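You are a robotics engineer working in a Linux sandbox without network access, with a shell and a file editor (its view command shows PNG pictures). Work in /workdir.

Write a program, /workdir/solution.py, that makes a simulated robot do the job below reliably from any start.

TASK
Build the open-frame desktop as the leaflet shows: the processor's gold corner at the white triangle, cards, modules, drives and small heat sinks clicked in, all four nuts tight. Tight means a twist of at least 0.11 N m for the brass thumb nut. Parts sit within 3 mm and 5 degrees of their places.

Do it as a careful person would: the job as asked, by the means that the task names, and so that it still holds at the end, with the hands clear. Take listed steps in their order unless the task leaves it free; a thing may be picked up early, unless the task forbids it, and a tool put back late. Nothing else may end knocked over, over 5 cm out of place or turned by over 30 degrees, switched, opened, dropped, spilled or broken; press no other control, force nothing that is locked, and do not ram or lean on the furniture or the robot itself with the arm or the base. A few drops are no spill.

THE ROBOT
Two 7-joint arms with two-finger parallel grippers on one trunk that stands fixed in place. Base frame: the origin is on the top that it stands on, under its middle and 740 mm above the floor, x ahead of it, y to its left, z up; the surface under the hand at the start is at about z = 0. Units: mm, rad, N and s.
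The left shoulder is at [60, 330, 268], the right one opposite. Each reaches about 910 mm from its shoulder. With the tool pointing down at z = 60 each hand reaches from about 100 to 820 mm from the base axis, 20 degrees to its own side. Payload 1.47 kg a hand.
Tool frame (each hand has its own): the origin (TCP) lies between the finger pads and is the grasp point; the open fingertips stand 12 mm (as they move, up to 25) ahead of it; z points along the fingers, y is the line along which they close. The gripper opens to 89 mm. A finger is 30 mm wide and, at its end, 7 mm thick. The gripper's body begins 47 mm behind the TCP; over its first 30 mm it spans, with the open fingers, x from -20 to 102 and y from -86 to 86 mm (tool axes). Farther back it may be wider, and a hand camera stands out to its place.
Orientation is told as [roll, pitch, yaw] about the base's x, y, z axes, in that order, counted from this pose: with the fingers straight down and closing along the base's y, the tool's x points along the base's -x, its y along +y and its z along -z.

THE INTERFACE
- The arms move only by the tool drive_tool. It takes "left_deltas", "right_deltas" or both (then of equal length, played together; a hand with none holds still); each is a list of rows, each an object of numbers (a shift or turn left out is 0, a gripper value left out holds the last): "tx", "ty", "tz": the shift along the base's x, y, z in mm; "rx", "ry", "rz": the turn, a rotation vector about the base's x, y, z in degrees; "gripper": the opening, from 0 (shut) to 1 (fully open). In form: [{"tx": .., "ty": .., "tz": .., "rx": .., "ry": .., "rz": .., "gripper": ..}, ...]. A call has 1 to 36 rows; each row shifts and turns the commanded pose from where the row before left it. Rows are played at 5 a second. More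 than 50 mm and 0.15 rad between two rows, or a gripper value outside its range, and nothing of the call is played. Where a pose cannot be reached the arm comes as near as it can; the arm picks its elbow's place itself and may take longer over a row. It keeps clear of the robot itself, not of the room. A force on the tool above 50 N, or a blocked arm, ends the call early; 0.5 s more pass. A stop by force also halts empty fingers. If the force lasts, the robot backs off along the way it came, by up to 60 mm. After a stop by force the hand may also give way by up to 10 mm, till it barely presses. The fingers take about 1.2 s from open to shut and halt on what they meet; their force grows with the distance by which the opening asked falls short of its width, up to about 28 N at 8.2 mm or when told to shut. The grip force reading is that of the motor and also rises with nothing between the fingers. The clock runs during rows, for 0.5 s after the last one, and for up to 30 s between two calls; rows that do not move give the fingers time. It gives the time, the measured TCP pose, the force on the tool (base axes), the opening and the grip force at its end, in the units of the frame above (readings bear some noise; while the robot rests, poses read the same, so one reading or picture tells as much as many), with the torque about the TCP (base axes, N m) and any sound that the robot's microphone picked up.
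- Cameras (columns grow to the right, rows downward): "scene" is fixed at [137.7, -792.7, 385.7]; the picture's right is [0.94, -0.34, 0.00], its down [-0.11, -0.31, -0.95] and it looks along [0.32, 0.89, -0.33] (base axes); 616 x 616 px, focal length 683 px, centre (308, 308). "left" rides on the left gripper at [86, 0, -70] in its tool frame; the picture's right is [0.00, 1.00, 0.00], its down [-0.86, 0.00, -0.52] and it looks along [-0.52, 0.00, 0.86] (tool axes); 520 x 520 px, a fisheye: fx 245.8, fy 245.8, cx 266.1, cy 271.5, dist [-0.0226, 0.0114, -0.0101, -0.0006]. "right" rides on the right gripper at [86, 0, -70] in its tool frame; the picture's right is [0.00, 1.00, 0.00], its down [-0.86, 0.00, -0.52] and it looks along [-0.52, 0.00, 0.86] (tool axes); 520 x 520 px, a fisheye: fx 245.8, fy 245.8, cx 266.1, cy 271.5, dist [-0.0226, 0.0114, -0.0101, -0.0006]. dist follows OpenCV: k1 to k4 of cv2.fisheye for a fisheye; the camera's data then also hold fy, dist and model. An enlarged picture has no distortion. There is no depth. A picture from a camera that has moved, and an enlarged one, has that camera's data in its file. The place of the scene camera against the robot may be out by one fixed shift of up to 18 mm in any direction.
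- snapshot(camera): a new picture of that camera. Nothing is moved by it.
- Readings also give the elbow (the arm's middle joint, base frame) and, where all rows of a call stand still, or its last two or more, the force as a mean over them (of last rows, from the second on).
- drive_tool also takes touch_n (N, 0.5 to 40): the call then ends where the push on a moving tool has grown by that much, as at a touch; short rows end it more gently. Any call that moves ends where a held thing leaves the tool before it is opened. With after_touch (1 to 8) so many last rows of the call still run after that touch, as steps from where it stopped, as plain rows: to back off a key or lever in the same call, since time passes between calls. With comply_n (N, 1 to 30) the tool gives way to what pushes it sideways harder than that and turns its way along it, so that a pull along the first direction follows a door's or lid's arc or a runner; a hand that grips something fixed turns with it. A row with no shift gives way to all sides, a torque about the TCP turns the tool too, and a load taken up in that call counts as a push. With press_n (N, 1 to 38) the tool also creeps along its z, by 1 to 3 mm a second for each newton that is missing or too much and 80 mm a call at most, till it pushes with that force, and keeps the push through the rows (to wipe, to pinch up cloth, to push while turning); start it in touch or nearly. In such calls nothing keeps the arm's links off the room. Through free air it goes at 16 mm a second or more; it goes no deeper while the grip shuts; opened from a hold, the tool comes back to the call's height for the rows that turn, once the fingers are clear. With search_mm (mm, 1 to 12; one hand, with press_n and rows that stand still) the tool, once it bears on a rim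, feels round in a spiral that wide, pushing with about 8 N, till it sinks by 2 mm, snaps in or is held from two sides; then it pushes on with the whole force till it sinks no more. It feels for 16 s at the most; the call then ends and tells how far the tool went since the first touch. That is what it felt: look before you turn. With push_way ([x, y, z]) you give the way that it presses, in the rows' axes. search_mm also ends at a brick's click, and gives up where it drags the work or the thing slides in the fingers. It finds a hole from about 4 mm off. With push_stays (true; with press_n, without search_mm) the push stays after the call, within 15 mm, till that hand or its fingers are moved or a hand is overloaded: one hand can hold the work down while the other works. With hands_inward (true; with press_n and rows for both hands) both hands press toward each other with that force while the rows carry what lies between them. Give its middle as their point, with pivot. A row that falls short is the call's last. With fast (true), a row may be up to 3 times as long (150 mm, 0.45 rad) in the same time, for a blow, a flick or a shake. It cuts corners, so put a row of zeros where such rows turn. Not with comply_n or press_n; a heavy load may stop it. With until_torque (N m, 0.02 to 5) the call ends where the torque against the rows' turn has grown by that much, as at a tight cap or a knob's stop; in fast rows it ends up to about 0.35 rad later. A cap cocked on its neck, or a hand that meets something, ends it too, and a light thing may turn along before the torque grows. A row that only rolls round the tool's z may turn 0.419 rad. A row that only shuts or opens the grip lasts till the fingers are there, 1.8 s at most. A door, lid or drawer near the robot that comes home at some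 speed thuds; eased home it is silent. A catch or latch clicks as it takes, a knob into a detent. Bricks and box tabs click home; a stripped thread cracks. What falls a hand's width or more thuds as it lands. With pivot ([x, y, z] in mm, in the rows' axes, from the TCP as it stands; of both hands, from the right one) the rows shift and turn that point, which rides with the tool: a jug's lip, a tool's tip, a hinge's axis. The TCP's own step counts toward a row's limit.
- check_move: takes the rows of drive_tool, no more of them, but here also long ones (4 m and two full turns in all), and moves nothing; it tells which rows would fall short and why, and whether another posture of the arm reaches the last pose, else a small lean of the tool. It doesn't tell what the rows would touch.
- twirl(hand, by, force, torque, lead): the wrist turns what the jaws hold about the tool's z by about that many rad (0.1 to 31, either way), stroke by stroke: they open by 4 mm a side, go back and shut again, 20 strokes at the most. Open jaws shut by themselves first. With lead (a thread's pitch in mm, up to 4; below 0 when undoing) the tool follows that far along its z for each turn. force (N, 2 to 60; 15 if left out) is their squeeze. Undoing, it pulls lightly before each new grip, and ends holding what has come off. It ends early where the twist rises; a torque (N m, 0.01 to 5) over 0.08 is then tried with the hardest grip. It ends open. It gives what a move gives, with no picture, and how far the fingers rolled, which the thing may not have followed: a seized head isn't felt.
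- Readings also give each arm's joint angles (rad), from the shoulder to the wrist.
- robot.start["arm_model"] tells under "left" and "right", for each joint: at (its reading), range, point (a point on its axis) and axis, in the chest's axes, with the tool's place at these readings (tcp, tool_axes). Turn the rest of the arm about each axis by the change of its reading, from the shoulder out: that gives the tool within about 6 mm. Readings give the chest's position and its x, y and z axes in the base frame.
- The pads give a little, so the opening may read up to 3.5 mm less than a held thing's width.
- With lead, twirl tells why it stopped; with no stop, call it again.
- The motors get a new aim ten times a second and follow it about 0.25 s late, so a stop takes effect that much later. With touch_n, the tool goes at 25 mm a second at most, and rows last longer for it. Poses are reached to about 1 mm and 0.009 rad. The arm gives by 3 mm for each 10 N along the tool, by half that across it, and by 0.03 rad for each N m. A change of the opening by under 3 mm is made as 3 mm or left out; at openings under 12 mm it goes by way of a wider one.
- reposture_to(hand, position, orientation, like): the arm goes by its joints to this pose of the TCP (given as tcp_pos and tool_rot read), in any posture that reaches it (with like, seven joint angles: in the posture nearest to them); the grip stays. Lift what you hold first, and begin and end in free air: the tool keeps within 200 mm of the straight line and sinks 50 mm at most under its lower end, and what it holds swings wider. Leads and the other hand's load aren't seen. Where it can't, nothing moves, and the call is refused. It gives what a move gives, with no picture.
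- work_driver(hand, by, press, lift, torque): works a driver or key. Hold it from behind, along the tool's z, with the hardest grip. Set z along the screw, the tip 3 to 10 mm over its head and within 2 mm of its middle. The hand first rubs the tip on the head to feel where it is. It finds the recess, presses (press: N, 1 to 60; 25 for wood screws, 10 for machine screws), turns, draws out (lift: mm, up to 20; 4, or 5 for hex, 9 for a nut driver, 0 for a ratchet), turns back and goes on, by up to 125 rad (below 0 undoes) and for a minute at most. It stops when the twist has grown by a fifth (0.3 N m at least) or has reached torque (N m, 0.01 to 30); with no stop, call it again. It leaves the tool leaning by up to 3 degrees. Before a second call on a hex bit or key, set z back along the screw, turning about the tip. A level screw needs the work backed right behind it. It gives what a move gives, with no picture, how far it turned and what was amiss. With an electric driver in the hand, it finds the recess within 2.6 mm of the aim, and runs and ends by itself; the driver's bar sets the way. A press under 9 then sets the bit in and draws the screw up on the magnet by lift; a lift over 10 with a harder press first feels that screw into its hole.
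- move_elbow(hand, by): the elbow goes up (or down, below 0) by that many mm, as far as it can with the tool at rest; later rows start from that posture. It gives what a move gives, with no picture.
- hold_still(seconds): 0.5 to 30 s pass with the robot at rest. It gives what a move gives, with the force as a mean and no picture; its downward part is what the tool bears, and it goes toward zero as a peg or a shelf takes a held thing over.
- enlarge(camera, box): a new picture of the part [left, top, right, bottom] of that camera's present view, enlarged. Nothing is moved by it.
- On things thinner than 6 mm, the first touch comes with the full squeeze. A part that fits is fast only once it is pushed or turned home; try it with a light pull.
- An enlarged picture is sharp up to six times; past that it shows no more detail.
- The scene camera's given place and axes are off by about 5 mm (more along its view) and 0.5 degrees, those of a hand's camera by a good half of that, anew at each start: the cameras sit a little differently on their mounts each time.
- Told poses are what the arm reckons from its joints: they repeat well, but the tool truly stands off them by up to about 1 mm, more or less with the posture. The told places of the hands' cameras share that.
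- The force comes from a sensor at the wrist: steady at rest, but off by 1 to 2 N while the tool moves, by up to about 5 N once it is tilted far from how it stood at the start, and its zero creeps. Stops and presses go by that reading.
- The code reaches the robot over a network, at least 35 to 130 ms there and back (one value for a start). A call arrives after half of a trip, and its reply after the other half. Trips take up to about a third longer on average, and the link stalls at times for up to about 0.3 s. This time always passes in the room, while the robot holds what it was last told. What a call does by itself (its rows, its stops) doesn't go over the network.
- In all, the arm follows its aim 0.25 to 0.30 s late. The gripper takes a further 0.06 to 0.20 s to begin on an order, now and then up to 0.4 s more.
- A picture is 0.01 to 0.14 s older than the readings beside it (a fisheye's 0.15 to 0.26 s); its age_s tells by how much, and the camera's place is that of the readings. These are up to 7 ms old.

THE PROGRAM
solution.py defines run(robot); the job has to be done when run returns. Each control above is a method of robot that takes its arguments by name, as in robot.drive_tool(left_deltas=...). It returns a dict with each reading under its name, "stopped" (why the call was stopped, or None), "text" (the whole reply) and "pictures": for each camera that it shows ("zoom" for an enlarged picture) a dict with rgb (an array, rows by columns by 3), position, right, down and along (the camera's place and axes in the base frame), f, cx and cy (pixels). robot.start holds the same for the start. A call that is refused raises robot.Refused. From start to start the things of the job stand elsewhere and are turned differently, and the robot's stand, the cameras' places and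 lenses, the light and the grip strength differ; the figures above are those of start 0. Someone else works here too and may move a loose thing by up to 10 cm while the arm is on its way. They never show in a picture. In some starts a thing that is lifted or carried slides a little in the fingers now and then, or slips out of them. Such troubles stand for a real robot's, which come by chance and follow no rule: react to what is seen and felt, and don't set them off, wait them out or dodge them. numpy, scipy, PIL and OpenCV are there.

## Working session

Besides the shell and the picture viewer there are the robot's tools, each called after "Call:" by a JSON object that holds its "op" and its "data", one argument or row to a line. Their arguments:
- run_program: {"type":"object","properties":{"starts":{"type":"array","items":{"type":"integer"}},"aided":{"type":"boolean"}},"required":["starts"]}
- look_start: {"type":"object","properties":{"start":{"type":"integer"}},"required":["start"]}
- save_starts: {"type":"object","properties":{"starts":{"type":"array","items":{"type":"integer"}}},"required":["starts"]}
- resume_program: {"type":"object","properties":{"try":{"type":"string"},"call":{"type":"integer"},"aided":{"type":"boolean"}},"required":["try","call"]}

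Start 0 reads:
time: 0.0
left_tcp_pos: [413.3, 209.0, 267.1]
left_tool_rot: [-0.002, 0.0, 0.002]
left_contact_force: [0.0, 0.0, 0.0]
left_ft_torque: [0.0, 0.0, 0.0]
left_finger_gap: 88.8
left_grasp_force: 0.1
left_joint angles: [0.819, -0.386, -0.424, 2.274, -0.164, 1.227, -2.662]
left_elbow: [31.0, 392.9, 558.1]
right_tcp_pos: [449.5, -108.9, 265.8]
right_tool_rot: [0.0, 0.0, 0.002]
right_contact_force: [0.0, 0.0, 0.0]
right_ft_torque: [0.0, 0.0, 0.0]
right_finger_gap: 88.8
right_grasp_force: 0.0
right_joint angles: [0.499, -0.094, 0.016, 2.035, 0.002, 1.201, -2.628]
right_elbow: [81.2, -317.1, 565.1]
chest position: [0.2, -0.1, 268.0]
chest axes: [[1.0, 0.0004, 0.0], [-0.0004, 1.0, 0.0], [0.0, 0.0, 1.0]]
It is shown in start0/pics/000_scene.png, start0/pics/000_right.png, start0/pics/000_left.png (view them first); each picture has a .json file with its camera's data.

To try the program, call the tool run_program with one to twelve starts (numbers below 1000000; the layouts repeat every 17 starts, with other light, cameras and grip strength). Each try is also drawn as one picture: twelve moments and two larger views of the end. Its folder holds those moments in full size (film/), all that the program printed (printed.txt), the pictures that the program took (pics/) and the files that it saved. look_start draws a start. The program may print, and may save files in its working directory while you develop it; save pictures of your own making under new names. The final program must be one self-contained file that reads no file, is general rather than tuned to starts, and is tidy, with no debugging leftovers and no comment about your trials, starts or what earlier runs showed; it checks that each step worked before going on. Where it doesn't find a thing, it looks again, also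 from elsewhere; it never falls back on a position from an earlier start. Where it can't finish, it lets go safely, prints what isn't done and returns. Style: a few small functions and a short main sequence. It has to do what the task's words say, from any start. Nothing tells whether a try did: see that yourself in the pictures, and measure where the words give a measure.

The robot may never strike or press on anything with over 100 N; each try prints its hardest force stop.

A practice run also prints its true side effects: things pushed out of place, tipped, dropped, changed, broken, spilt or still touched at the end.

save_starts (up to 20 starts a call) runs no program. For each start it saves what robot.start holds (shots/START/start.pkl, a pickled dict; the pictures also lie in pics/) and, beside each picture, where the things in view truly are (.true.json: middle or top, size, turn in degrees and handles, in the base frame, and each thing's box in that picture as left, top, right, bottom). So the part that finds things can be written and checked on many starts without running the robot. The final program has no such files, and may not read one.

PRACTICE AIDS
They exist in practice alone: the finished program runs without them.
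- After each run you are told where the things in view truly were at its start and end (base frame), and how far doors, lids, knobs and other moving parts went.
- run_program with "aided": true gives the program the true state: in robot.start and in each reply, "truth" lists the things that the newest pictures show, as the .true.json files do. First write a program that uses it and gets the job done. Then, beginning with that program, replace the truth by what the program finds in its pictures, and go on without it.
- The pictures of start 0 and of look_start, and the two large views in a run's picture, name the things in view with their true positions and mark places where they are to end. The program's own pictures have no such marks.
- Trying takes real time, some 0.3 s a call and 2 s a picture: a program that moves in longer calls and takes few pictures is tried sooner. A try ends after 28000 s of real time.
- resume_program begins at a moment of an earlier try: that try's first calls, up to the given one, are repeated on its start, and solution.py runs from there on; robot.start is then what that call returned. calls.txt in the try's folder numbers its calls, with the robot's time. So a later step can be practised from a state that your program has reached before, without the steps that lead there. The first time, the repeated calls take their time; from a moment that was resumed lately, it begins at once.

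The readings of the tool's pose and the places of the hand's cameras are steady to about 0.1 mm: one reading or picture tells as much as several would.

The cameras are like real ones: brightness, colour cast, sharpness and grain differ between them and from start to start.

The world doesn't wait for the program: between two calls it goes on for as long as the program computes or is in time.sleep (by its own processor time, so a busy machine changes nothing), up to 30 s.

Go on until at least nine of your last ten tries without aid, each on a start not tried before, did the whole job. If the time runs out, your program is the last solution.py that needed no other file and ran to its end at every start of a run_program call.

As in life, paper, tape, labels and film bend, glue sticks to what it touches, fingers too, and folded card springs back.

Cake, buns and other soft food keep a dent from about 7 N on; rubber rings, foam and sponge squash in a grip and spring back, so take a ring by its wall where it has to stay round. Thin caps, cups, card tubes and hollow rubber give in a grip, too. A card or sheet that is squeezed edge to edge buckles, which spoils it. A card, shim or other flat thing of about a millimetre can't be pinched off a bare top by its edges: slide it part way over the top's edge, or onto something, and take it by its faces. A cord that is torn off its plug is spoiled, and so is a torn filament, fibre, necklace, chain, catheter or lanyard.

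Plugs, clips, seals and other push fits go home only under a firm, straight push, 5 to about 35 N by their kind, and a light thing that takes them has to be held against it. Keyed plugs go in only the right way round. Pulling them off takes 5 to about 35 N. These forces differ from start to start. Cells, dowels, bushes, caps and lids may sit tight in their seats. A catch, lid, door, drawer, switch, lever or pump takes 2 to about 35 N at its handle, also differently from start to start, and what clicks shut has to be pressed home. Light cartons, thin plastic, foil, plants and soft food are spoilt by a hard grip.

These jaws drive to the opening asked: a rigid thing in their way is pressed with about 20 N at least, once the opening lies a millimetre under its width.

```bash
cd /workdir; ls -laR . | head -50; cat start0/pics/*.json; nproc; free -g; python3 -V; pip list 2>/dev/null
```

```text
.:
total 16
drwxr-xr-x  4 agent agent 4096 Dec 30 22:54 .
drwxr-xr-x 22 root  root  4096 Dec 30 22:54 ..
drwxr-xr-x  2 agent agent 4096 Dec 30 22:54 pics
drwxr-xr-x  3 agent agent 4096 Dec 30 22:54 start0

./pics:
total 8
drwxr-xr-x 2 agent agent 4096 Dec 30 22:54 .
drwxr-xr-x 4 agent agent 4096 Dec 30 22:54 ..

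./start0:
total 12
drwxr-xr-x 3 agent agent 4096 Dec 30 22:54 .
drwxr-xr-x 4 agent agent 4096 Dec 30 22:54 ..
drwxr-xr-x 2 agent agent 4096 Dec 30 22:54 pics

./start0/pics:
total 1412
drwxr-xr-x 2 agent agent   4096 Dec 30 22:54 .
drwxr-xr-x 3 agent agent   4096 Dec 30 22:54 ..
-rw-r--r-- 1 agent agent    271 Jan  1  1970 000_left.json
-rw-r--r-- 1 agent agent 414312 Jan  1  1970 000_left.png
-rw-r--r-- 1 agent agent    272 Jan  1  1970 000_right.json
-rw-r--r-- 1 agent agent 434338 Jan  1  1970 000_right.png
-rw-r--r-- 1 agent agent    196 Jan  1  1970 000_scene.json
-rw-r--r-- 1 agent agent 566966 Jan  1  1970 000_scene.png
{"position": [326.6, 209.1, 337.0], "right": [-0.0013, 1.0, -0.0019], "down": [0.8562, 0.0021, 0.5167], "along": [0.5167, -0.0009, -0.8562], "f": 245.8, "cx": 266.1, "cy": 271.5, "fy": 245.8, "dist": [-0.0226, 0.0114, -0.0101, -0.0006], "model": "fisheye", "age_s": 0.18}{"position": [363.8, -109.3, 336.3], "right": [0.0001, 1.0, -0.0006], "down": [0.8563, 0.0002, 0.5163], "along": [0.5163, -0.0006, -0.8564], "f": 245.8, "cx": 266.1, "cy": 271.5, "fy": 245.8, "dist": [-0.0226, 0.0114, -0.0101, -0.0006], "model": "fisheye", "age_s": 0.189}{"position": [137.7, -792.7, 385.7], "right": [0.9416, -0.3367, 0.0], "down": [-0.1096, -0.3064, -0.9456], "along": [0.3184, 0.8904, -0.3254], "f": 682.9, "cx": 308.0, "cy": 308.0, "age_s": 0.032}2
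               total        used        free      shared  buff/cache   available
Mem:               3           0           3           0           0           3
Swap:              0           0           0
Python 3.13.15
```

View /workdir/start0/pics/000_scene.png

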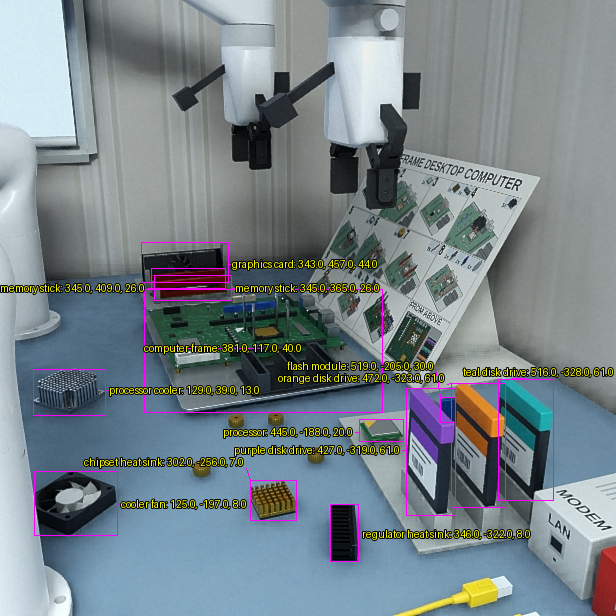

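View /workdir/start0/pics/000_right.png

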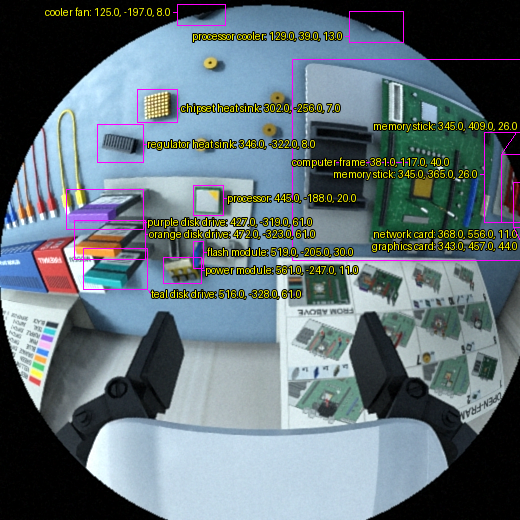

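View /workdir/start0/pics/000_left.png

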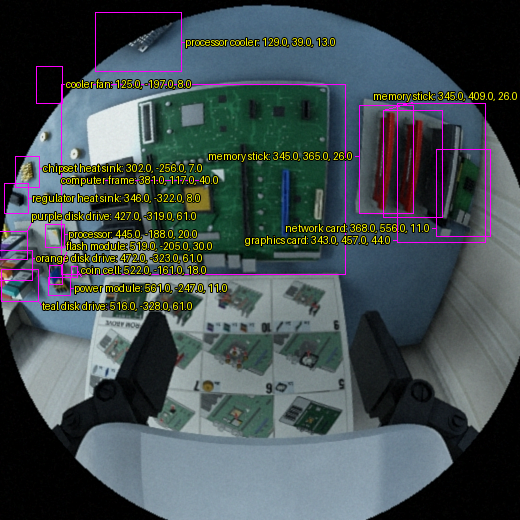

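Call:
{"op": "save_starts", "data": {
  "starts": [0,1,2,3,4,5,6,7,8,9,10,11,12,13,14,15,16]
}}

```text
shots/0: start.pkl, pics/000_scene.true.json, pics/000_right.true.json, pics/000_left.true.json
shots/1: start.pkl, pics/000_scene.true.json, pics/000_right.true.json, pics/000_left.true.json
shots/2: start.pkl, pics/000_scene.true.json, pics/000_right.true.json, pics/000_left.true.json
shots/3: start.pkl, pics/000_scene.true.json, pics/000_right.true.json, pics/000_left.true.json
shots/4: start.pkl, pics/000_scene.true.json, pics/000_right.true.json, pics/000_left.true.json
shots/5: start.pkl, pics/000_scene.true.json, pics/000_right.true.json, pics/000_left.true.json
shots/6: start.pkl, pics/000_scene.true.json, pics/000_right.true.json, pics/000_left.true.json
shots/7: start.pkl, pics/000_scene.true.json, pics/000_right.true.json, pics/000_left.true.json
shots/8: start.pkl, pics/000_scene.true.json, pics/000_right.true.json, pics/000_left.true.json
shots/9: start.pkl, pics/000_scene.true.json, pics/000_right.true.json, pics/000_left.true.json
shots/10: start.pkl, pics/000_scene.true.json, pics/000_right.true.json, pics/000_left.true.json
shots/11: start.pkl, pics/000_scene.true.json, pics/000_right.true.json, pics/000_left.true.json
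shots/12: start.pkl, pics/000_scene.true.json, pics/000_right.true.json, pics/000_left.true.json
shots/13: start.pkl, pics/000_scene.true.json, pics/000_right.true.json, pics/000_left.true.json
shots/14: start.pkl, pics/000_scene.true.json, pics/000_right.true.json, pics/000_left.true.json
shots/15: start.pkl, pics/000_scene.true.json, pics/000_right.true.json, pics/000_left.true.json
shots/16: start.pkl, pics/000_scene.true.json, pics/000_right.true.json, pics/000_left.true.json
```

Call:
{"op": "look_start", "data": {
  "start": 1
}}

```text
time: 0.0
left_tcp_pos: [435.6, 418.6, 306.4]
left_tool_rot: [0.0, 0.0, 0.0]
left_contact_force: [0.0, 0.0, 0.0]
left_ft_torque: [0.0, 0.0, 0.0]
left_finger_gap: 88.8
left_grasp_force: 0.1
left_joint angles: [-0.965, -0.4, 0.613, 2.131, 0.232, 1.349, 2.698]
left_elbow: [41.8, 251.0, 554.9]
right_tcp_pos: [462.2, -24.9, 292.8]
right_tool_rot: [0.002, -0.002, 0.001]
right_contact_force: [0.0, 0.0, 0.0]
right_ft_torque: [0.0, 0.0, 0.0]
right_finger_gap: 88.8
right_grasp_force: 0.1
right_joint angles: [0.48, 0.087, 0.178, 1.752, -0.016, 1.302, -2.482]
right_elbow: [124.0, -286.0, 555.1]
chest position: [0.1, 0.2, 268.0]
chest axes: [[1.0, 0.0, 0.0], [0.0, 1.0, 0.0], [0.0, 0.0, 1.0]]
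pictures: runs/002_start1/pics/000_scene.png, runs/002_start1/pics/000_right.png, runs/002_start1/pics/000_left.png
```

```bash
cd /workdir; python3 -c "
import json
d=json.load(open('shots/0/pics/000_scene.true.json'))
print(type(d))
for x in (d if isinstance(d,list) else d.items()): print(x)
print()
d=json.load(open('shots/0/pics/000_left.true.json'))
for x in (d if isinstance(d,list) else d.items()): print(x)
import pickle
s=pickle.load(open('shots/0/start.pkl','rb'))
for k,v in s.items():
    if k!='pictures': print(k,':',v)
print({k:(v.keys()) for k,v in s['pictures'].items()})
"; ls shots/0/pics; python3 -c "
import numpy, scipy, cv2, PIL; print(numpy.__version__, scipy.__version__, cv2.__version__, PIL.__version__)"; python3 -c "import matplotlib"; python3 -c "import torch"; python3 -c "import sklearn"; which gcc g++ cc
```

```text
<class 'dict'>
('time_s', 0.0)
('things', [{'name': 'computer frame', 'centre': [381.0, 117.0, 40.0], 'size': [350.0, 260.0, 80.0], 'yaw': -89.0, 'tilt': 0, 'foot_top_z': [0.0, 80.0], 'box': [144, 289, 382, 412]}, {'name': 'processor', 'centre': [445.0, -188.0, 20.0], 'size': [38.0, 38.0, 5.0], 'yaw': -96.0, 'tilt': 0, 'foot_top_z': [18.0, 23.0], 'box': [359, 419, 403, 441]}, {'name': 'processor cooler', 'centre': [129.0, 39.0, 13.0], 'size': [60.0, 60.0, 26.0], 'yaw': -136.0, 'tilt': 0, 'foot_top_z': [0.0, 26.0], 'box': [33, 369, 105, 415]}, {'name': 'cooler fan', 'centre': [125.0, -197.0, 8.0], 'size': [60.0, 60.0, 15.0], 'yaw': -49.0, 'tilt': 0, 'foot_top_z': [0.0, 15.0], 'box': [34, 471, 117, 535]}, {'name': 'network card', 'centre': [368.0, 556.0, 11.0], 'size': [18.0, 113.0, 72.0], 'yaw': 95.0, 'tilt': 97, 'foot_top_z': [-3.0, 26.0]}, {'name': 'graphics card', 'centre': [343.0, 457.0, 44.0], 'size': [18.0, 149.0, 72.0], 'yaw': -90.0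, 'tilt': 1, 'foot_top_z': [8.0, 80.0], 'box': [141, 242, 228, 282]}, {'name': 'memory stick', 'centre': [345.0, 409.0, 26.0], 'size': [7.0, 133.0, 36.0], 'yaw': -90.0, 'tilt': 0, 'foot_top_z': [8.0, 44.0], 'box': [151, 268, 225, 288]}, {'name': 'memory stick', 'centre': [345.0, 365.0, 26.0], 'size': [7.0, 133.0, 36.0], 'yaw': -90.0, 'tilt': 0, 'foot_top_z': [8.0, 44.0], 'box': [154, 275, 231, 300]}, {'name': 'teal disk drive', 'centre': [516.0, -328.0, 61.0], 'size': [70.0, 12.0, 106.0], 'yaw': -96.0, 'tilt': 0, 'foot_top_z': [8.0, 114.0], 'box': [498, 379, 553, 500]}, {'name': 'orange disk drive', 'centre': [472.0, -323.0, 61.0], 'size': [70.0, 12.0, 106.0], 'yaw': -96.0, 'tilt': 0, 'foot_top_z': [8.0, 114.0], 'box': [451, 383, 505, 507]}, {'name': 'purple disk drive', 'centre': [427.0, -319.0, 61.0], 'size': [70.0, 12.0, 106.0], 'yaw': -96.0, 'tilt': 0, 'foot_top_z': [8.0, 114.0], 'box': [406, 388, 455, 515]}, {'name': 'power module', 'centre': [561.0, -247.0, 11.0], 'size': [13.0, 52.0, 42.0], 'yaw': -26.0, 'tilt': 96, 'foot_top_z': [0.0, 22.0]}, {'name': 'flash module', 'centre': [519.0, -205.0, 30.0], 'size': [7.0, 23.0, 44.0], 'yaw': -96.0, 'tilt': 0, 'foot_top_z': [8.0, 52.0], 'box': [440, 397, 455, 422]}, {'name': 'coin cell', 'centre': [522.0, -161.0, 18.0], 'size': [3.0, 20.0, 20.0], 'yaw': -96.0, 'tilt': 6, 'foot_top_z': [7.0, 29.0]}, {'name': 'chipset heat sink', 'centre': [302.0, -256.0, 7.0], 'size': [34.0, 34.0, 14.0], 'yaw': -180.0, 'tilt': 0, 'foot_top_z': [0.0, 14.0], 'box': [250, 480, 296, 520]}, {'name': 'regulator heat sink', 'centre': [346.0, -322.0, 8.0], 'size': [56.0, 16.0, 22.0], 'yaw': -111.0, 'tilt': 90, 'foot_top_z': [0.0, 16.0], 'box': [330, 504, 358, 561]}])

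('time_s', 0.0)
('things', [{'name': 'computer frame', 'centre': [381.0, 117.0, 40.0], 'size': [350.0, 260.0, 80.0], 'yaw': -89.0, 'tilt': 0, 'foot_top_z': [0.0, 80.0], 'box': [61, 84, 345, 274]}, {'name': 'processor', 'centre': [445.0, -188.0, 20.0], 'size': [38.0, 38.0, 5.0], 'yaw': -96.0, 'tilt': 0, 'foot_top_z': [18.0, 23.0], 'box': [45, 224, 64, 247]}, {'name': 'processor cooler', 'centre': [129.0, 39.0, 13.0], 'size': [60.0, 60.0, 26.0], 'yaw': -136.0, 'tilt': 0, 'foot_top_z': [0.0, 26.0], 'box': [95, 12, 181, 71]}, {'name': 'cooler fan', 'centre': [125.0, -197.0, 8.0], 'size': [60.0, 60.0, 15.0], 'yaw': -49.0, 'tilt': 0, 'foot_top_z': [0.0, 15.0], 'box': [36, 66, 62, 103]}, {'name': 'network card', 'centre': [368.0, 556.0, 11.0], 'size': [18.0, 113.0, 72.0], 'yaw': 95.0, 'tilt': 97, 'foot_top_z': [-3.0, 26.0], 'box': [436, 149, 490, 236]}, {'name': 'graphics card', 'centre': [343.0, 457.0, 44.0], 'size': [18.0, 149.0, 72.0], 'yaw': -90.0, 'tilt': 1, 'foot_top_z': [8.0, 80.0], 'box': [397, 103, 485, 242]}, {'name': 'memory stick', 'centre': [345.0, 409.0, 26.0], 'size': [7.0, 133.0, 36.0], 'yaw': -90.0, 'tilt': 0, 'foot_top_z': [8.0, 44.0], 'box': [383, 110, 442, 217]}, {'name': 'memory stick', 'centre': [345.0, 365.0, 26.0], 'size': [7.0, 133.0, 36.0], 'yaw': -90.0, 'tilt': 0, 'foot_top_z': [8.0, 44.0], 'box': [359, 105, 413, 213]}, {'name': 'teal disk drive', 'centre': [516.0, -328.0, 61.0], 'size': [70.0, 12.0, 106.0], 'yaw': -96.0, 'tilt': 0, 'foot_top_z': [8.0, 114.0], 'box': [1, 269, 38, 301]}, {'name': 'orange disk drive', 'centre': [472.0, -323.0, 61.0], 'size': [70.0, 12.0, 106.0], 'yaw': -96.0, 'tilt': 0, 'foot_top_z': [8.0, 114.0], 'box': [-3, 250, 32, 280]}, {'name': 'purple disk drive', 'centre': [427.0, -319.0, 61.0], 'size': [70.0, 12.0, 106.0], 'yaw':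 -96.0, 'tilt': 0, 'foot_top_z': [8.0, 114.0], 'box': [-3, 231, 27, 259]}, {'name': 'power module', 'centre': [561.0, -247.0, 11.0], 'size': [13.0, 52.0, 42.0], 'yaw': -26.0, 'tilt': 96, 'foot_top_z': [0.0, 22.0], 'box': [48, 277, 70, 295]}, {'name': 'flash module', 'centre': [519.0, -205.0, 30.0], 'size': [7.0, 23.0, 44.0], 'yaw': -96.0, 'tilt': 0, 'foot_top_z': [8.0, 52.0], 'box': [49, 265, 62, 284]}, {'name': 'coin cell', 'centre': [522.0, -161.0, 18.0], 'size': [3.0, 20.0, 20.0], 'yaw': -96.0, 'tilt': 6, 'foot_top_z': [7.0, 29.0], 'box': [71, 266, 77, 277]}, {'name': 'chipset heat sink', 'centre': [302.0, -256.0, 7.0], 'size': [34.0, 34.0, 14.0], 'yaw': -180.0, 'tilt': 0, 'foot_top_z': [0.0, 14.0], 'box': [15, 156, 39, 187]}, {'name': 'regulator heat sink', 'centre': [346.0, -322.0, 8.0], 'size': [56.0, 16.0, 22.0], 'yaw': -111.0, 'tilt': 90, 'foot_top_z': [0.0, 16.0], 'box': [4, 183, 28, 213]}])
stopped : None
text : time: 0.0
left_tcp_pos: [413.3, 209.0, 267.1]
left_tool_rot: [-0.002, 0.0, 0.002]
left_contact_force: [0.0, 0.0, 0.0]
left_ft_torque: [0.0, 0.0, 0.0]
left_finger_gap: 88.8
left_grasp_force: 0.1
left_joint angles: [0.819, -0.386, -0.424, 2.274, -0.164, 1.227, -2.662]
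left_elbow: [31.0, 392.9, 558.1]
right_tcp_pos: [449.5, -108.9, 265.8]
right_tool_rot: [0.0, 0.0, 0.002]
right_contact_force: [0.0, 0.0, 0.0]
right_ft_torque: [0.0, 0.0, 0.0]
right_finger_gap: 88.8
right_grasp_force: 0.0
right_joint angles: [0.499, -0.094, 0.016, 2.035, 0.002, 1.201, -2.628]
right_elbow: [81.2, -317.1, 565.1]
chest position: [0.2, -0.1, 268.0]
chest axes: [[1.0, 0.0004, 0.0], [-0.0004, 1.0, 0.0], [0.0, 0.0, 1.0]]
time : 0.0
left_tcp_pos : [413.3, 209.0, 267.1]
left_tool_rot : [-0.002, 0.0, 0.002]
left_contact_force : [0.0, 0.0, 0.0]
left_ft_torque : [0.0, 0.0, 0.0]
left_finger_gap : 88.8
left_grasp_force : 0.1
left_joint angles : [0.819, -0.386, -0.424, 2.274, -0.164, 1.227, -2.662]
left_elbow : [31.0, 392.9, 558.1]
right_tcp_pos : [449.5, -108.9, 265.8]
right_tool_rot : [0.0, 0.0, 0.002]
right_contact_force : [0.0, 0.0, 0.0]
right_ft_torque : [0.0, 0.0, 0.0]
right_finger_gap : 88.8
right_grasp_force : 0.0
right_joint angles : [0.499, -0.094, 0.016, 2.035, 0.002, 1.201, -2.628]
right_elbow : [81.2, -317.1, 565.1]
chest position : [0.2, -0.1, 268.0]
chest axes : [[1.0, 0.0004, 0.0], [-0.0004, 1.0, 0.0], [0.0, 0.0, 1.0]]
arm_model : {'left': {'at': [0.81891, -0.38554, -0.42481, 2.27329, -0.16424, 1.22679, -2.66163], 'range': [[-3.05433, 3.05433], [-2.02458, 2.05949], [-3.05433, 3.05433], [-0.05236, 3.15905], [-3.05433, 3.05433], [-1.65806, 3.10669], [-3.05433, 3.05433]], 'point': [[60.0, 330.0, 0.0], [60.0, 330.0, 0.0], [-15.2, 410.5, 271.5], [30.8, 392.9, 289.5], [345.9, 244.0, 246.0], [345.9, 244.0, 246.0], [413.3, 208.9, 149.0]], 'axis': [[0.0, 0.0, -1.0], [0.7304, 0.683, 0.0], [0.2568, -0.2746, -0.9266], [0.4046, 0.9013, -0.155], [-0.8358, 0.4332, 0.3373], [0.4598, 0.888, -0.0011], [0.0005, 0.001, 1.0]], 'slides': [False, False, False, False, False, False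, False], 'tcp': [413.2, 208.8, -0.8], 'tool_axes': [[-1.0, -0.0022, 0.0005], [-0.0022, 1.0, -0.001], [-0.0005, -0.001, -1.0]]}, 'right': {'at': [0.49899, -0.09407, 0.01606, 2.03575, 0.00209, 1.20061, -2.62847], 'range': [[-3.05433, 3.05433], [-2.02458, 2.05949], [-3.05433, 3.05433], [-0.05236, 3.15905], [-3.05433, 3.05433], [-1.65806, 3.10669], [-3.05433, 3.05433]], 'point': [[60.0, -330.0, 0.0], [60.0, -330.0, 0.0], [35.8, -343.2, 291.7], [81.3, -317.4, 296.7], [383.6, -146.4, 244.8], [383.6, -146.4, 244.8], [449.7, -109.1, 147.7]], 'axis': [[0.0, 0.0, 1.0], [-0.4785, 0.8781, 0.0], [-0.0825, -0.045, 0.9956], [-0.4925, 0.8703, -0.0015], [0.8114, 0.4585, -0.3625], [-0.4919, 0.8707, 0.0004], [-0.0008, 0.0, -1.0]], 'slides': [False, False, False, False, False, False, False], 'tcp': [449.6, -109.1, -2.1], 'tool_axes': [[-1.0, -0.001, 0.0008], [-0.001, 1.0, 0.0], [-0.0008, 0.0, -1.0]]}}
{'scene': dict_keys(['position', 'right', 'down', 'along', 'f', 'cx', 'cy', 'age_s', 'rgb']), 'right': dict_keys(['position', 'right', 'down', 'along', 'f', 'cx', 'cy', 'fy', 'dist', 'model', 'age_s', 'rgb']), 'left': dict_keys(['position', 'right', 'down', 'along', 'f', 'cx', 'cy', 'fy', 'dist', 'model', 'age_s', 'rgb'])}
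000_left.json
000_left.png
000_left.true.json
000_right.json
000_right.png
000_right.true.json
000_scene.json
000_scene.png
000_scene.true.json
2.3.5 1.16.1 4.12.0 12.3.0Traceback (most recent call last):
  File "<string>", line 1, in <module>
    import matplotlib
ModuleNotFoundError: No module named 'matplotlib'
Traceback (most recent call last):
  File "<string>", line 1, in <module>
    import torch
ModuleNotFoundError: No module named 'torch'
Traceback (most recent call last):
  File "<string>", line 1, in <module>
    import sklearn
ModuleNotFoundError: No module named 'sklearn'
which: no gcc in (/usr/local/sbin:/usr/local/bin:/usr/sbin:/usr/bin:/sbin:/bin)
which: no g++ in (/usr/local/sbin:/usr/local/bin:/usr/sbin:/usr/bin:/sbin:/bin)
which: no cc in (/usr/local/sbin:/usr/local/bin:/usr/sbin:/usr/bin:/sbin:/bin)
```

View /workdir/runs/002_start1/pics/000_scene.png

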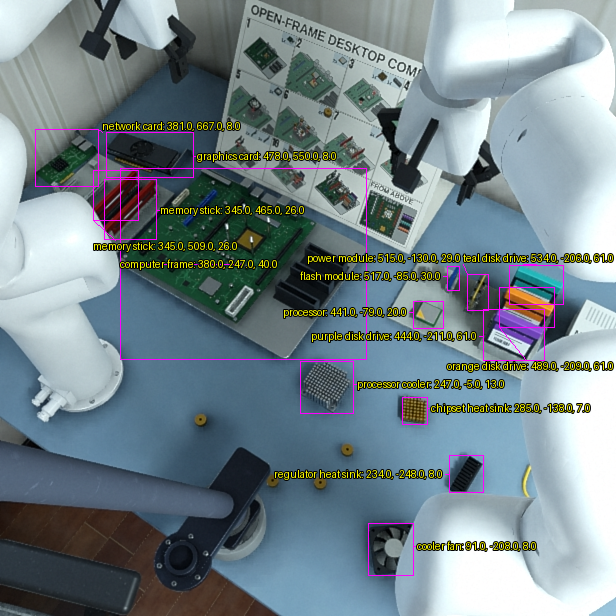

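```bash
cd /workdir; cat > tab.py <<'E'
import json,glob,pickle
for s in range(17):
    th={}
    for c in ['scene','left','right']:
        for t in json.load(open(f'shots/{s}/pics/000_{c}.true.json'))['things']:
            th[(t['name'],tuple(t['centre']))]=t
    st=pickle.load(open(f'shots/{s}/start.pkl','rb'))
    print('---',s,st['left_tcp_pos'],st['right_tcp_pos'],st['pictures']['scene']['position'],st['chest position'])
    for k,t in sorted(th.items()):
        print('  ',t['name'],t['centre'],t['yaw'],t['tilt'],t['foot_top_z'], {a:b for a,b in t.items() if a not in('name','centre','yaw','tilt','foot_top_z','box','size')} or '')
E
python3 tab.py | head -130
cat > solution.py <<'E'
def run(robot):
    for cam,box in [('scene',[300,140,550,390]),('left',[90,270,350,440]),('right',[270,250,520,440]),('left',[80,70,350,280])]:
        r=robot.enlarge(camera=cam,box=box)
        print(r['text'])
        print({k:(v if k!='rgb' else v.shape) for k,v in r['pictures']['zoom'].items()})
E
```

```text
--- 0 [413.3, 209.0, 267.1] [449.5, -108.9, 265.8] [ 137.7 -792.7  385.7] [0.2, -0.1, 268.0]
   chipset heat sink [302.0, -256.0, 7.0] -180.0 0 [0.0, 14.0] 
   coin cell [522.0, -161.0, 18.0] -96.0 6 [7.0, 29.0] 
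   computer frame [381.0, 117.0, 40.0] -89.0 0 [0.0, 80.0] 
   cooler fan [125.0, -197.0, 8.0] -49.0 0 [0.0, 15.0] 
   flash module [519.0, -205.0, 30.0] -96.0 0 [8.0, 52.0] 
   graphics card [343.0, 457.0, 44.0] -90.0 1 [8.0, 80.0] 
   memory stick [345.0, 365.0, 26.0] -90.0 0 [8.0, 44.0] 
   memory stick [345.0, 409.0, 26.0] -90.0 0 [8.0, 44.0] 
   network card [368.0, 556.0, 11.0] 95.0 97 [-3.0, 26.0] 
   orange disk drive [472.0, -323.0, 61.0] -96.0 0 [8.0, 114.0] 
   power module [561.0, -247.0, 11.0] -26.0 96 [0.0, 22.0] 
   processor [445.0, -188.0, 20.0] -96.0 0 [18.0, 23.0] 
   processor cooler [129.0, 39.0, 13.0] -136.0 0 [0.0, 26.0] 
   purple disk drive [427.0, -319.0, 61.0] -96.0 0 [8.0, 114.0] 
   regulator heat sink [346.0, -322.0, 8.0] -111.0 90 [0.0, 16.0] 
   teal disk drive [516.0, -328.0, 61.0] -96.0 0 [8.0, 114.0] 
--- 1 [435.6, 418.6, 306.4] [462.2, -24.9, 292.8] [-123.1 -212.8  935.2] [0.1, 0.2, 268.0]
   chipset heat sink [285.0, -138.0, 7.0] -155.0 0 [0.0, 14.0] 
   coin cell [513.0, -40.0, 18.0] -87.0 6 [7.0, 29.0] 
   computer frame [380.0, 247.0, 40.0] -90.0 0 [0.0, 80.0] 
   cooler fan [91.0, -208.0, 8.0] 38.0 0 [0.0, 15.0] 
   flash module [517.0, -85.0, 30.0] -87.0 0 [8.0, 52.0] 
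   graphics card [478.0, 550.0, 8.0] 98.0 90 [-2.0, 18.0] 
   memory stick [345.0, 465.0, 26.0] -90.0 0 [8.0, 44.0] 
   memory stick [345.0, 509.0, 26.0] -90.0 0 [8.0, 44.0] 
   network card [381.0, 667.0, 8.0] 173.0 90 [-2.0, 18.0] 
   orange disk drive [489.0, -209.0, 61.0] -87.0 0 [8.0, 114.0] 
   power module [515.0, -130.0, 29.0] -87.0 0 [8.0, 50.0] 
   processor [441.0, -79.0, 20.0] -87.0 0 [18.0, 23.0] 
   processor cooler [247.0, -5.0, 13.0] 91.0 0 [0.0, 26.0] 
   purple disk drive [444.0, -211.0, 61.0] -87.0 0 [8.0, 114.0] 
   regulator heat sink [234.0, -248.0, 8.0] 177.0 90 [0.0, 16.0] 
   teal disk drive [534.0, -206.0, 61.0] -87.0 0 [8.0, 114.0] 
--- 2 [388.1, 252.1, 289.2] [375.7, -110.4, 300.2] [ -19.3  -52.  1060.1] [-0.0, 0.0, 267.8]
   chipset heat sink [117.0, -242.0, 7.0] -120.0 0 [0.0, 14.0] 
   coin cell [519.0, -133.0, 18.0] -84.0 6 [7.0, 29.0] 
   computer frame [375.0, 140.0, 40.0] -90.0 0 [0.0, 80.0] 
   cooler fan [309.0, -223.0, 8.0] -89.0 0 [0.0, 15.0] 
   flash module [525.0, -177.0, 30.0] -84.0 0 [8.0, 52.0] 
   graphics card [353.0, 459.0, 11.0] 16.0 93 [-3.0, 25.0] 
   memory stick [216.0, 373.0, 26.0] -101.0 0 [8.0, 44.0] 
   memory stick [224.0, 417.0, 26.0] -101.0 0 [8.0, 44.0] 
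   network card [256.0, 507.0, 44.0] -101.0 1 [8.0, 80.0] 
   orange disk drive [503.0, -302.0, 61.0] -84.0 0 [8.0, 114.0] 
   power module [525.0, -222.0, 29.0] -84.0 0 [8.0, 50.0] 
   processor [449.0, -175.0, 20.0] -84.0 0 [18.0, 23.0] 
   processor cooler [323.0, -92.0, 13.0] 160.0 0 [0.0, 26.0] 
   purple disk drive [459.0, -307.0, 61.0] -84.0 0 [8.0, 114.0] 
   regulator heat sink [367.0, -346.0, 8.0] 148.0 90 [0.0, 16.0] 
   teal disk drive [548.0, -297.0, 61.0] -84.0 0 [8.0, 114.0] 
--- 3 [409.6, 214.7, 307.4] [419.9, -194.7, 296.7] [  77.  -183.3 1074.7] [-0.0, 0.1, 268.0]
   chipset heat sink [179.0, -300.0, 7.0] -160.0 0 [0.0, 14.0] 
   coin cell [513.0, -189.0, 18.0] -78.0 6 [7.0, 29.0] 
   computer frame [380.0, 85.0, 40.0] -89.0 0 [0.0, 80.0] 
   cooler fan [112.0, 38.0, 8.0] -106.0 0 [0.0, 15.0] 
   flash module [523.0, -233.0, 30.0] -78.0 0 [8.0, 52.0] 
   graphics card [343.0, 407.0, 44.0] -90.0 1 [8.0, 80.0] 
   memory stick [345.0, 315.0, 26.0] -90.0 0 [8.0, 44.0] 
   memory stick [345.0, 359.0, 26.0] -90.0 0 [8.0, 44.0] 
   network card [439.0, 491.0, 12.0] 1.0 92 [0.0, 25.0] 
   orange disk drive [513.0, -360.0, 61.0] -78.0 0 [8.0, 114.0] 
   power module [527.0, -278.0, 29.0] -78.0 0 [8.0, 50.0] 
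   processor [448.0, -238.0, 20.0] -78.0 0 [18.0, 23.0] 
   processor cooler [298.0, -209.0, 13.0] 8.0 0 [0.0, 26.0] 
   purple disk drive [469.0, -369.0, 61.0] -78.0 0 [8.0, 114.0] 
   regulator heat sink [349.0, -314.0, 8.0] -82.0 90 [0.0, 16.0] 
   teal disk drive [558.0, -350.0, 61.0] -78.0 0 [8.0, 114.0] 
--- 4 [353.7, 167.8, 334.1] [363.7, -145.5, 327.4] [-79.7  14.9 777. ] [0.3, -0.1, 268.0]
   brass thumb nut [314.0, -86.0, 6.0] 30.0 0 [0.0, 11.0] 
   chipset heat sink [143.0, -206.0, 7.0] -128.0 0 [0.0, 14.0] 
   computer frame [386.0, 118.0, 40.0] -91.0 0 [0.0, 80.0] 
   cooler fan [172.0, -99.0, 8.0] 141.0 0 [0.0, 15.0] 
   flash module [491.0, -199.0, 30.0] -94.0 0 [8.0, 52.0] 
   graphics card [515.0, 454.0, 8.0] -86.0 90 [-2.0, 18.0] 
   memory stick [339.0, 385.0, 26.0] -87.0 0 [8.0, 44.0] 
   memory stick [341.0, 341.0, 26.0] -87.0 0 [8.0, 44.0] 
   network card [299.0, 528.0, 8.0] -73.0 81 [-12.0, 29.0] 
   orange disk drive [447.0, -317.0, 61.0] -94.0 0 [8.0, 114.0] 
   power module [483.0, -243.0, 29.0] -94.0 0 [8.0, 50.0] 
   processor [417.0, -183.0, 20.0] -94.0 0 [18.0, 23.0] 
   processor cooler [136.0, 41.0, 13.0] -175.0 0 [0.0, 26.0] 
   purple disk drive [402.0, -314.0, 61.0] -94.0 0 [8.0, 114.0] 
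   regulator heat sink [217.0, -319.0, 11.0] -101.0 0 [0.0, 22.0] 
   teal disk drive [492.0, -321.0, 61.0] -94.0 0 [8.0, 114.0] 
--- 5 [455.3, 415.3, 332.0] [390.9, -27.7, 330.9] [ 124.5 -673.9  470.5] [0.1, -0.1, 268.1]
   chipset heat sink [249.0, -253.0, 7.0] 57.0 0 [0.0, 14.0] 
   coin cell [519.0, -42.0, 18.0] -87.0 6 [7.0, 29.0] 
   computer frame [296.0, 230.0, 40.0] -87.0 0 [0.0, 80.0] 
   cooler fan [133.0, -199.0, 8.0] 121.0 0 [0.0, 15.0] 
   flash module [522.0, -86.0, 30.0] -87.0 0 [8.0, 52.0] 
   graphics card [454.0, 583.0, 44.0] -90.0 1 [8.0, 80.0] 
   memory stick [455.0, 491.0, 26.0] -90.0 0 [8.0, 44.0] 
   memory stick [455.0, 535.0, 26.0] -90.0 0 [8.0, 44.0] 
   network card [470.0, 630.0, 44.0] -90.0 1 [8.0, 80.0] 
   orange disk drive [495.0, -210.0, 61.0] -87.0 0 [8.0, 114.0] 
   power module [576.0, -150.0, 10.0] 43.0 91 [0.0, 21.0] 
   processor [447.0, -81.0, 20.0] -87.0 0 [18.0, 23.0] 
   processor cooler [336.0, -149.0, 13.0] -86.0 0 [0.0, 26.0] 
   purple disk drive [450.0, -213.0, 61.0] -87.0 0 [8.0, 114.0] 
   regulator heat sink [369.0, -252.0, 8.0] -147.0 90 [0.0, 16.0] 
   teal disk drive [540.0, -208.0, 61.0] -87.0 0 [8.0, 114.0] 
--- 6 [391.8, 246.3, 343.7] [437.2, -151.8, 292.2] [-121.8 -254.   944.4] [0.0, 0.1, 267.9]
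   chipset heat sink [146.0, -203.0, 7.0] -136.0 0 [0.0, 14.0] 
   coin cell [526.0, -138.0, 18.0] -97.0 6 [7.0, 29.0] 
   computer frame [366.0, 136.0, 40.0] -89.0 0 [0.0, 80.0] 
   cooler fan [332.0, -161.0, 8.0] 46.0 0 [0.0, 15.0] 
   flash module [522.0, -183.0, 30.0] -97.0 0 [8.0, 52.0] 
   graphics card [388.0, 491.0, 27.0] 134.0 73 [-3.0, 58.0] 
   memory stick [345.0, 365.0, 26.0] -90.0 0 [8.0, 44.0] 
   memory stick [345.0, 409.0, 26.0] -90.0 0 [8.0, 44.0] 
   network card [353.0, 560.0, 11.0] 98.0 96 [-3.0, 26.0] 
   orange disk drive [473.0, -300.0, 61.0] -97.0 0 [8.0, 114.0] 
   power module [512.0, -227.0, 29.0] -97.0 0 [8.0, 50.0] 
   processor [448.0, -164.0, 20.0] -97.0 0 [18.0, 23.0] 
   processor cooler [268.0, -330.0, 13.0] -59.0 0 [0.0, 26.0] 
   purple disk drive [428.0, -295.0, 61.0] -97.0 0 [8.0, 114.0] 
   regulator heat sink [342.0, -321.0, 8.0] 102.0 90 [0.0, 16.0] 
   teal disk drive [518.0, -305.0, 61.0] -97.0 0 [8.0, 114.0] 
--- 7 [417.2, 200.5, 302.8] [370.8, -126.4, 304.2] [ -55.8   46.7 1070.1] [-0.1, -0.2, 267.9]
   chipset heat sink [122.0, -262.0, 7.0] -95.0 0 [0.0, 14.0] 
   coin cell [433.0, -140.0, 18.0] -82.0 6 [7.0, 29.0] 
   computer frame [328.0, 122.0, 40.0] -86.0 0 [0.0, 80.0] 
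   cooler fan [48.0, -107.0, 8.0] 56.0 0 [0.0, 15.0] 
   flash module [441.0, -184.0, 30.0] -82.0 0 [8.0, 52.0] 
   graphics card [406.0, 443.0, 11.0] -25.0 87 [-3.0, 25.0] 
   memory stick [295.0, 365.0, 26.0] -90.0 0 [8.0, 44.0] 
   memory stick [295.0, 409.0, 26.0] -90.0 0 [8.0, 44.0] 
   network card [267.0, 553.0, 12.0] 70.0 86 [-3.0, 26.0] 
   orange disk drive [423.0, -310.0, 61.0] -82.0 0 [8.0, 114.0] Traceback (most recent call last):
  File "/workdir/tab.py", line 10, in <module>
    print('  ',t['name'],t['centre'],t['yaw'],t['tilt'],t['foot_top_z'], {a:b for a,b in t.items() if a not in('name','centre','yaw','tilt','foot_top_z','box','size')} or '')
    ~~~~~^^^^^^^^^^^^^^^^^^^^^^^^^^^^^^^^^^^^^^^^^^^^^^^^^^^^^^^^^^^^^^^^^^^^^^^^^^^^^^^^^^^^^^^^^^^^^^^^^^^^^^^^^^^^^^^^^^^^^^^^^^^^^^^^^^^^^^^^^^^^^^^^^^^^^^^^^^^^^^^^^^^^^
BrokenPipeError: [Errno 32] Broken pipe
```

Call:
{"op": "run_program", "data": {
  "starts": [0],
  "aided": true
}}

```text
start 0: the program ran to its end; ended at 1 s after 4 calls; force stops 0; side effects: none; picture: runs/003_start0/film.png
truly, at the start (base frame, mm): computer frame middle [381.0, 117.0, 40.0], turned -89.0 degrees; processor middle [445.0, -188.0, 20.0], turned -96.0 degrees; processor cooler middle [129.0, 39.0, 13.0], turned -136.0 degrees; cooler fan middle [125.0, -197.0, 8.0], turned -49.0 degrees; network card middle [368.0, 556.0, 11.0], turned 95.0 degrees; graphics card middle [343.0, 457.0, 44.0], turned -90.0 degrees; memory stick middle [345.0, 409.0, 26.0], turned -90.0 degrees; memory stick middle [345.0, 365.0, 26.0], turned -90.0 degrees; teal disk drive middle [516.0, -328.0, 61.0], turned -96.0 degrees; orange disk drive middle [472.0, -323.0, 61.0], turned -96.0 degrees; purple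 disk drive middle [427.0, -319.0, 61.0], turned -96.0 degrees; power module middle [561.0, -247.0, 11.0], turned -26.0 degrees; flash module middle [519.0, -205.0, 30.0], turned -96.0 degrees; coin cell middle [522.0, -161.0, 18.0], turned -96.0 degrees; chipset heat sink middle [302.0, -256.0, 7.0], turned -180.0 degrees; regulator heat sink middle [346.0, -322.0, 8.0], turned -111.0 degrees
truly, at the end (base frame, mm): computer frame middle [381.0, 117.0, 40.0], turned -89.0 degrees; processor middle [445.0, -188.0, 20.0], turned -96.0 degrees; processor cooler middle [129.0, 39.0, 13.0], turned -136.0 degrees; cooler fan middle [125.0, -197.0, 8.0], turned -49.0 degrees; network card middle [368.0, 556.0, 11.0], turned 95.0 degrees; graphics card middle [343.0, 457.0, 44.0], turned -90.0 degrees; memory stick middle [345.0, 409.0, 26.0], turned -90.0 degrees; memory stick middle [345.0, 365.0, 26.0], turned -90.0 degrees; teal disk drive middle [516.0, -328.0, 61.0], turned -96.0 degrees; orange disk drive middle [472.0, -323.0, 61.0], turned -96.0 degrees; purple disk drive middle [427.0, -319.0, 61.0], turned -96.0 degrees; power module middle [561.0, -247.0, 11.0], turned -26.0 degrees; flash module middle [519.0, -205.0, 30.0], turned -96.0 degrees; coin cell middle [522.0, -161.0, 18.0], turned -96.0 degrees; chipset heat sink middle [302.0, -256.0, 7.0], turned -180.0 degrees; regulator heat sink middle [346.0, -322.0, 8.0], turned -111.0 degrees
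2.46 times; it has an f, cx and cy of its own
{'position': array([ 137.7, -792.7,  385.7]), 'right': array([ 0.9416, -0.3367,  0.    ]), 'down': array([-0.1096, -0.3064, -0.9456]), 'along': array([ 0.3184,  0.8904, -0.3254]), 'f': 1682.7, 'cx': 19.7, 'cy': 414.0, 'age_s': 0.022, 'rgb': (616, 616, 3)}
1.32 times; it has an f, cx and cy of its own
{'position': array([326.8, 208.9, 337.1]), 'right': array([-0.0013,  1.    , -0.0024]), 'down': array([0.856 , 0.0024, 0.5169]), 'along': array([ 0.5169, -0.0013, -0.856 ]), 'f': 325.1, 'cx': 377.9, 'cy': 80.2, 'age_s': 0.156, 'rgb': (520, 520, 3)}
0.92 times; it has an f, cx and cy of its own
{'position': array([ 363.8, -109.5,  336.2]), 'right': array([ 6.e-04,  1.e+00, -1.e-03]), 'down': array([0.8565, 0.    , 0.516 ]), 'along': array([ 0.516 , -0.0012, -0.8565]), 'f': 226.4, 'cx': 34.4, 'cy': 34.4, 'age_s': 0.184, 'rgb': (520, 520, 3)}
0.80 times; it has an f, cx and cy of its own
{'position': array([326.8, 208.9, 337.1]), 'right': array([-0.0011,  1.    , -0.0022]), 'down': array([0.8561, 0.0021, 0.5169]), 'along': array([ 0.5169, -0.0012, -0.8561]), 'f': 197.6, 'cx': 423.5, 'cy': 423.5, 'age_s': 0.171, 'rgb': (520, 520, 3)}
```

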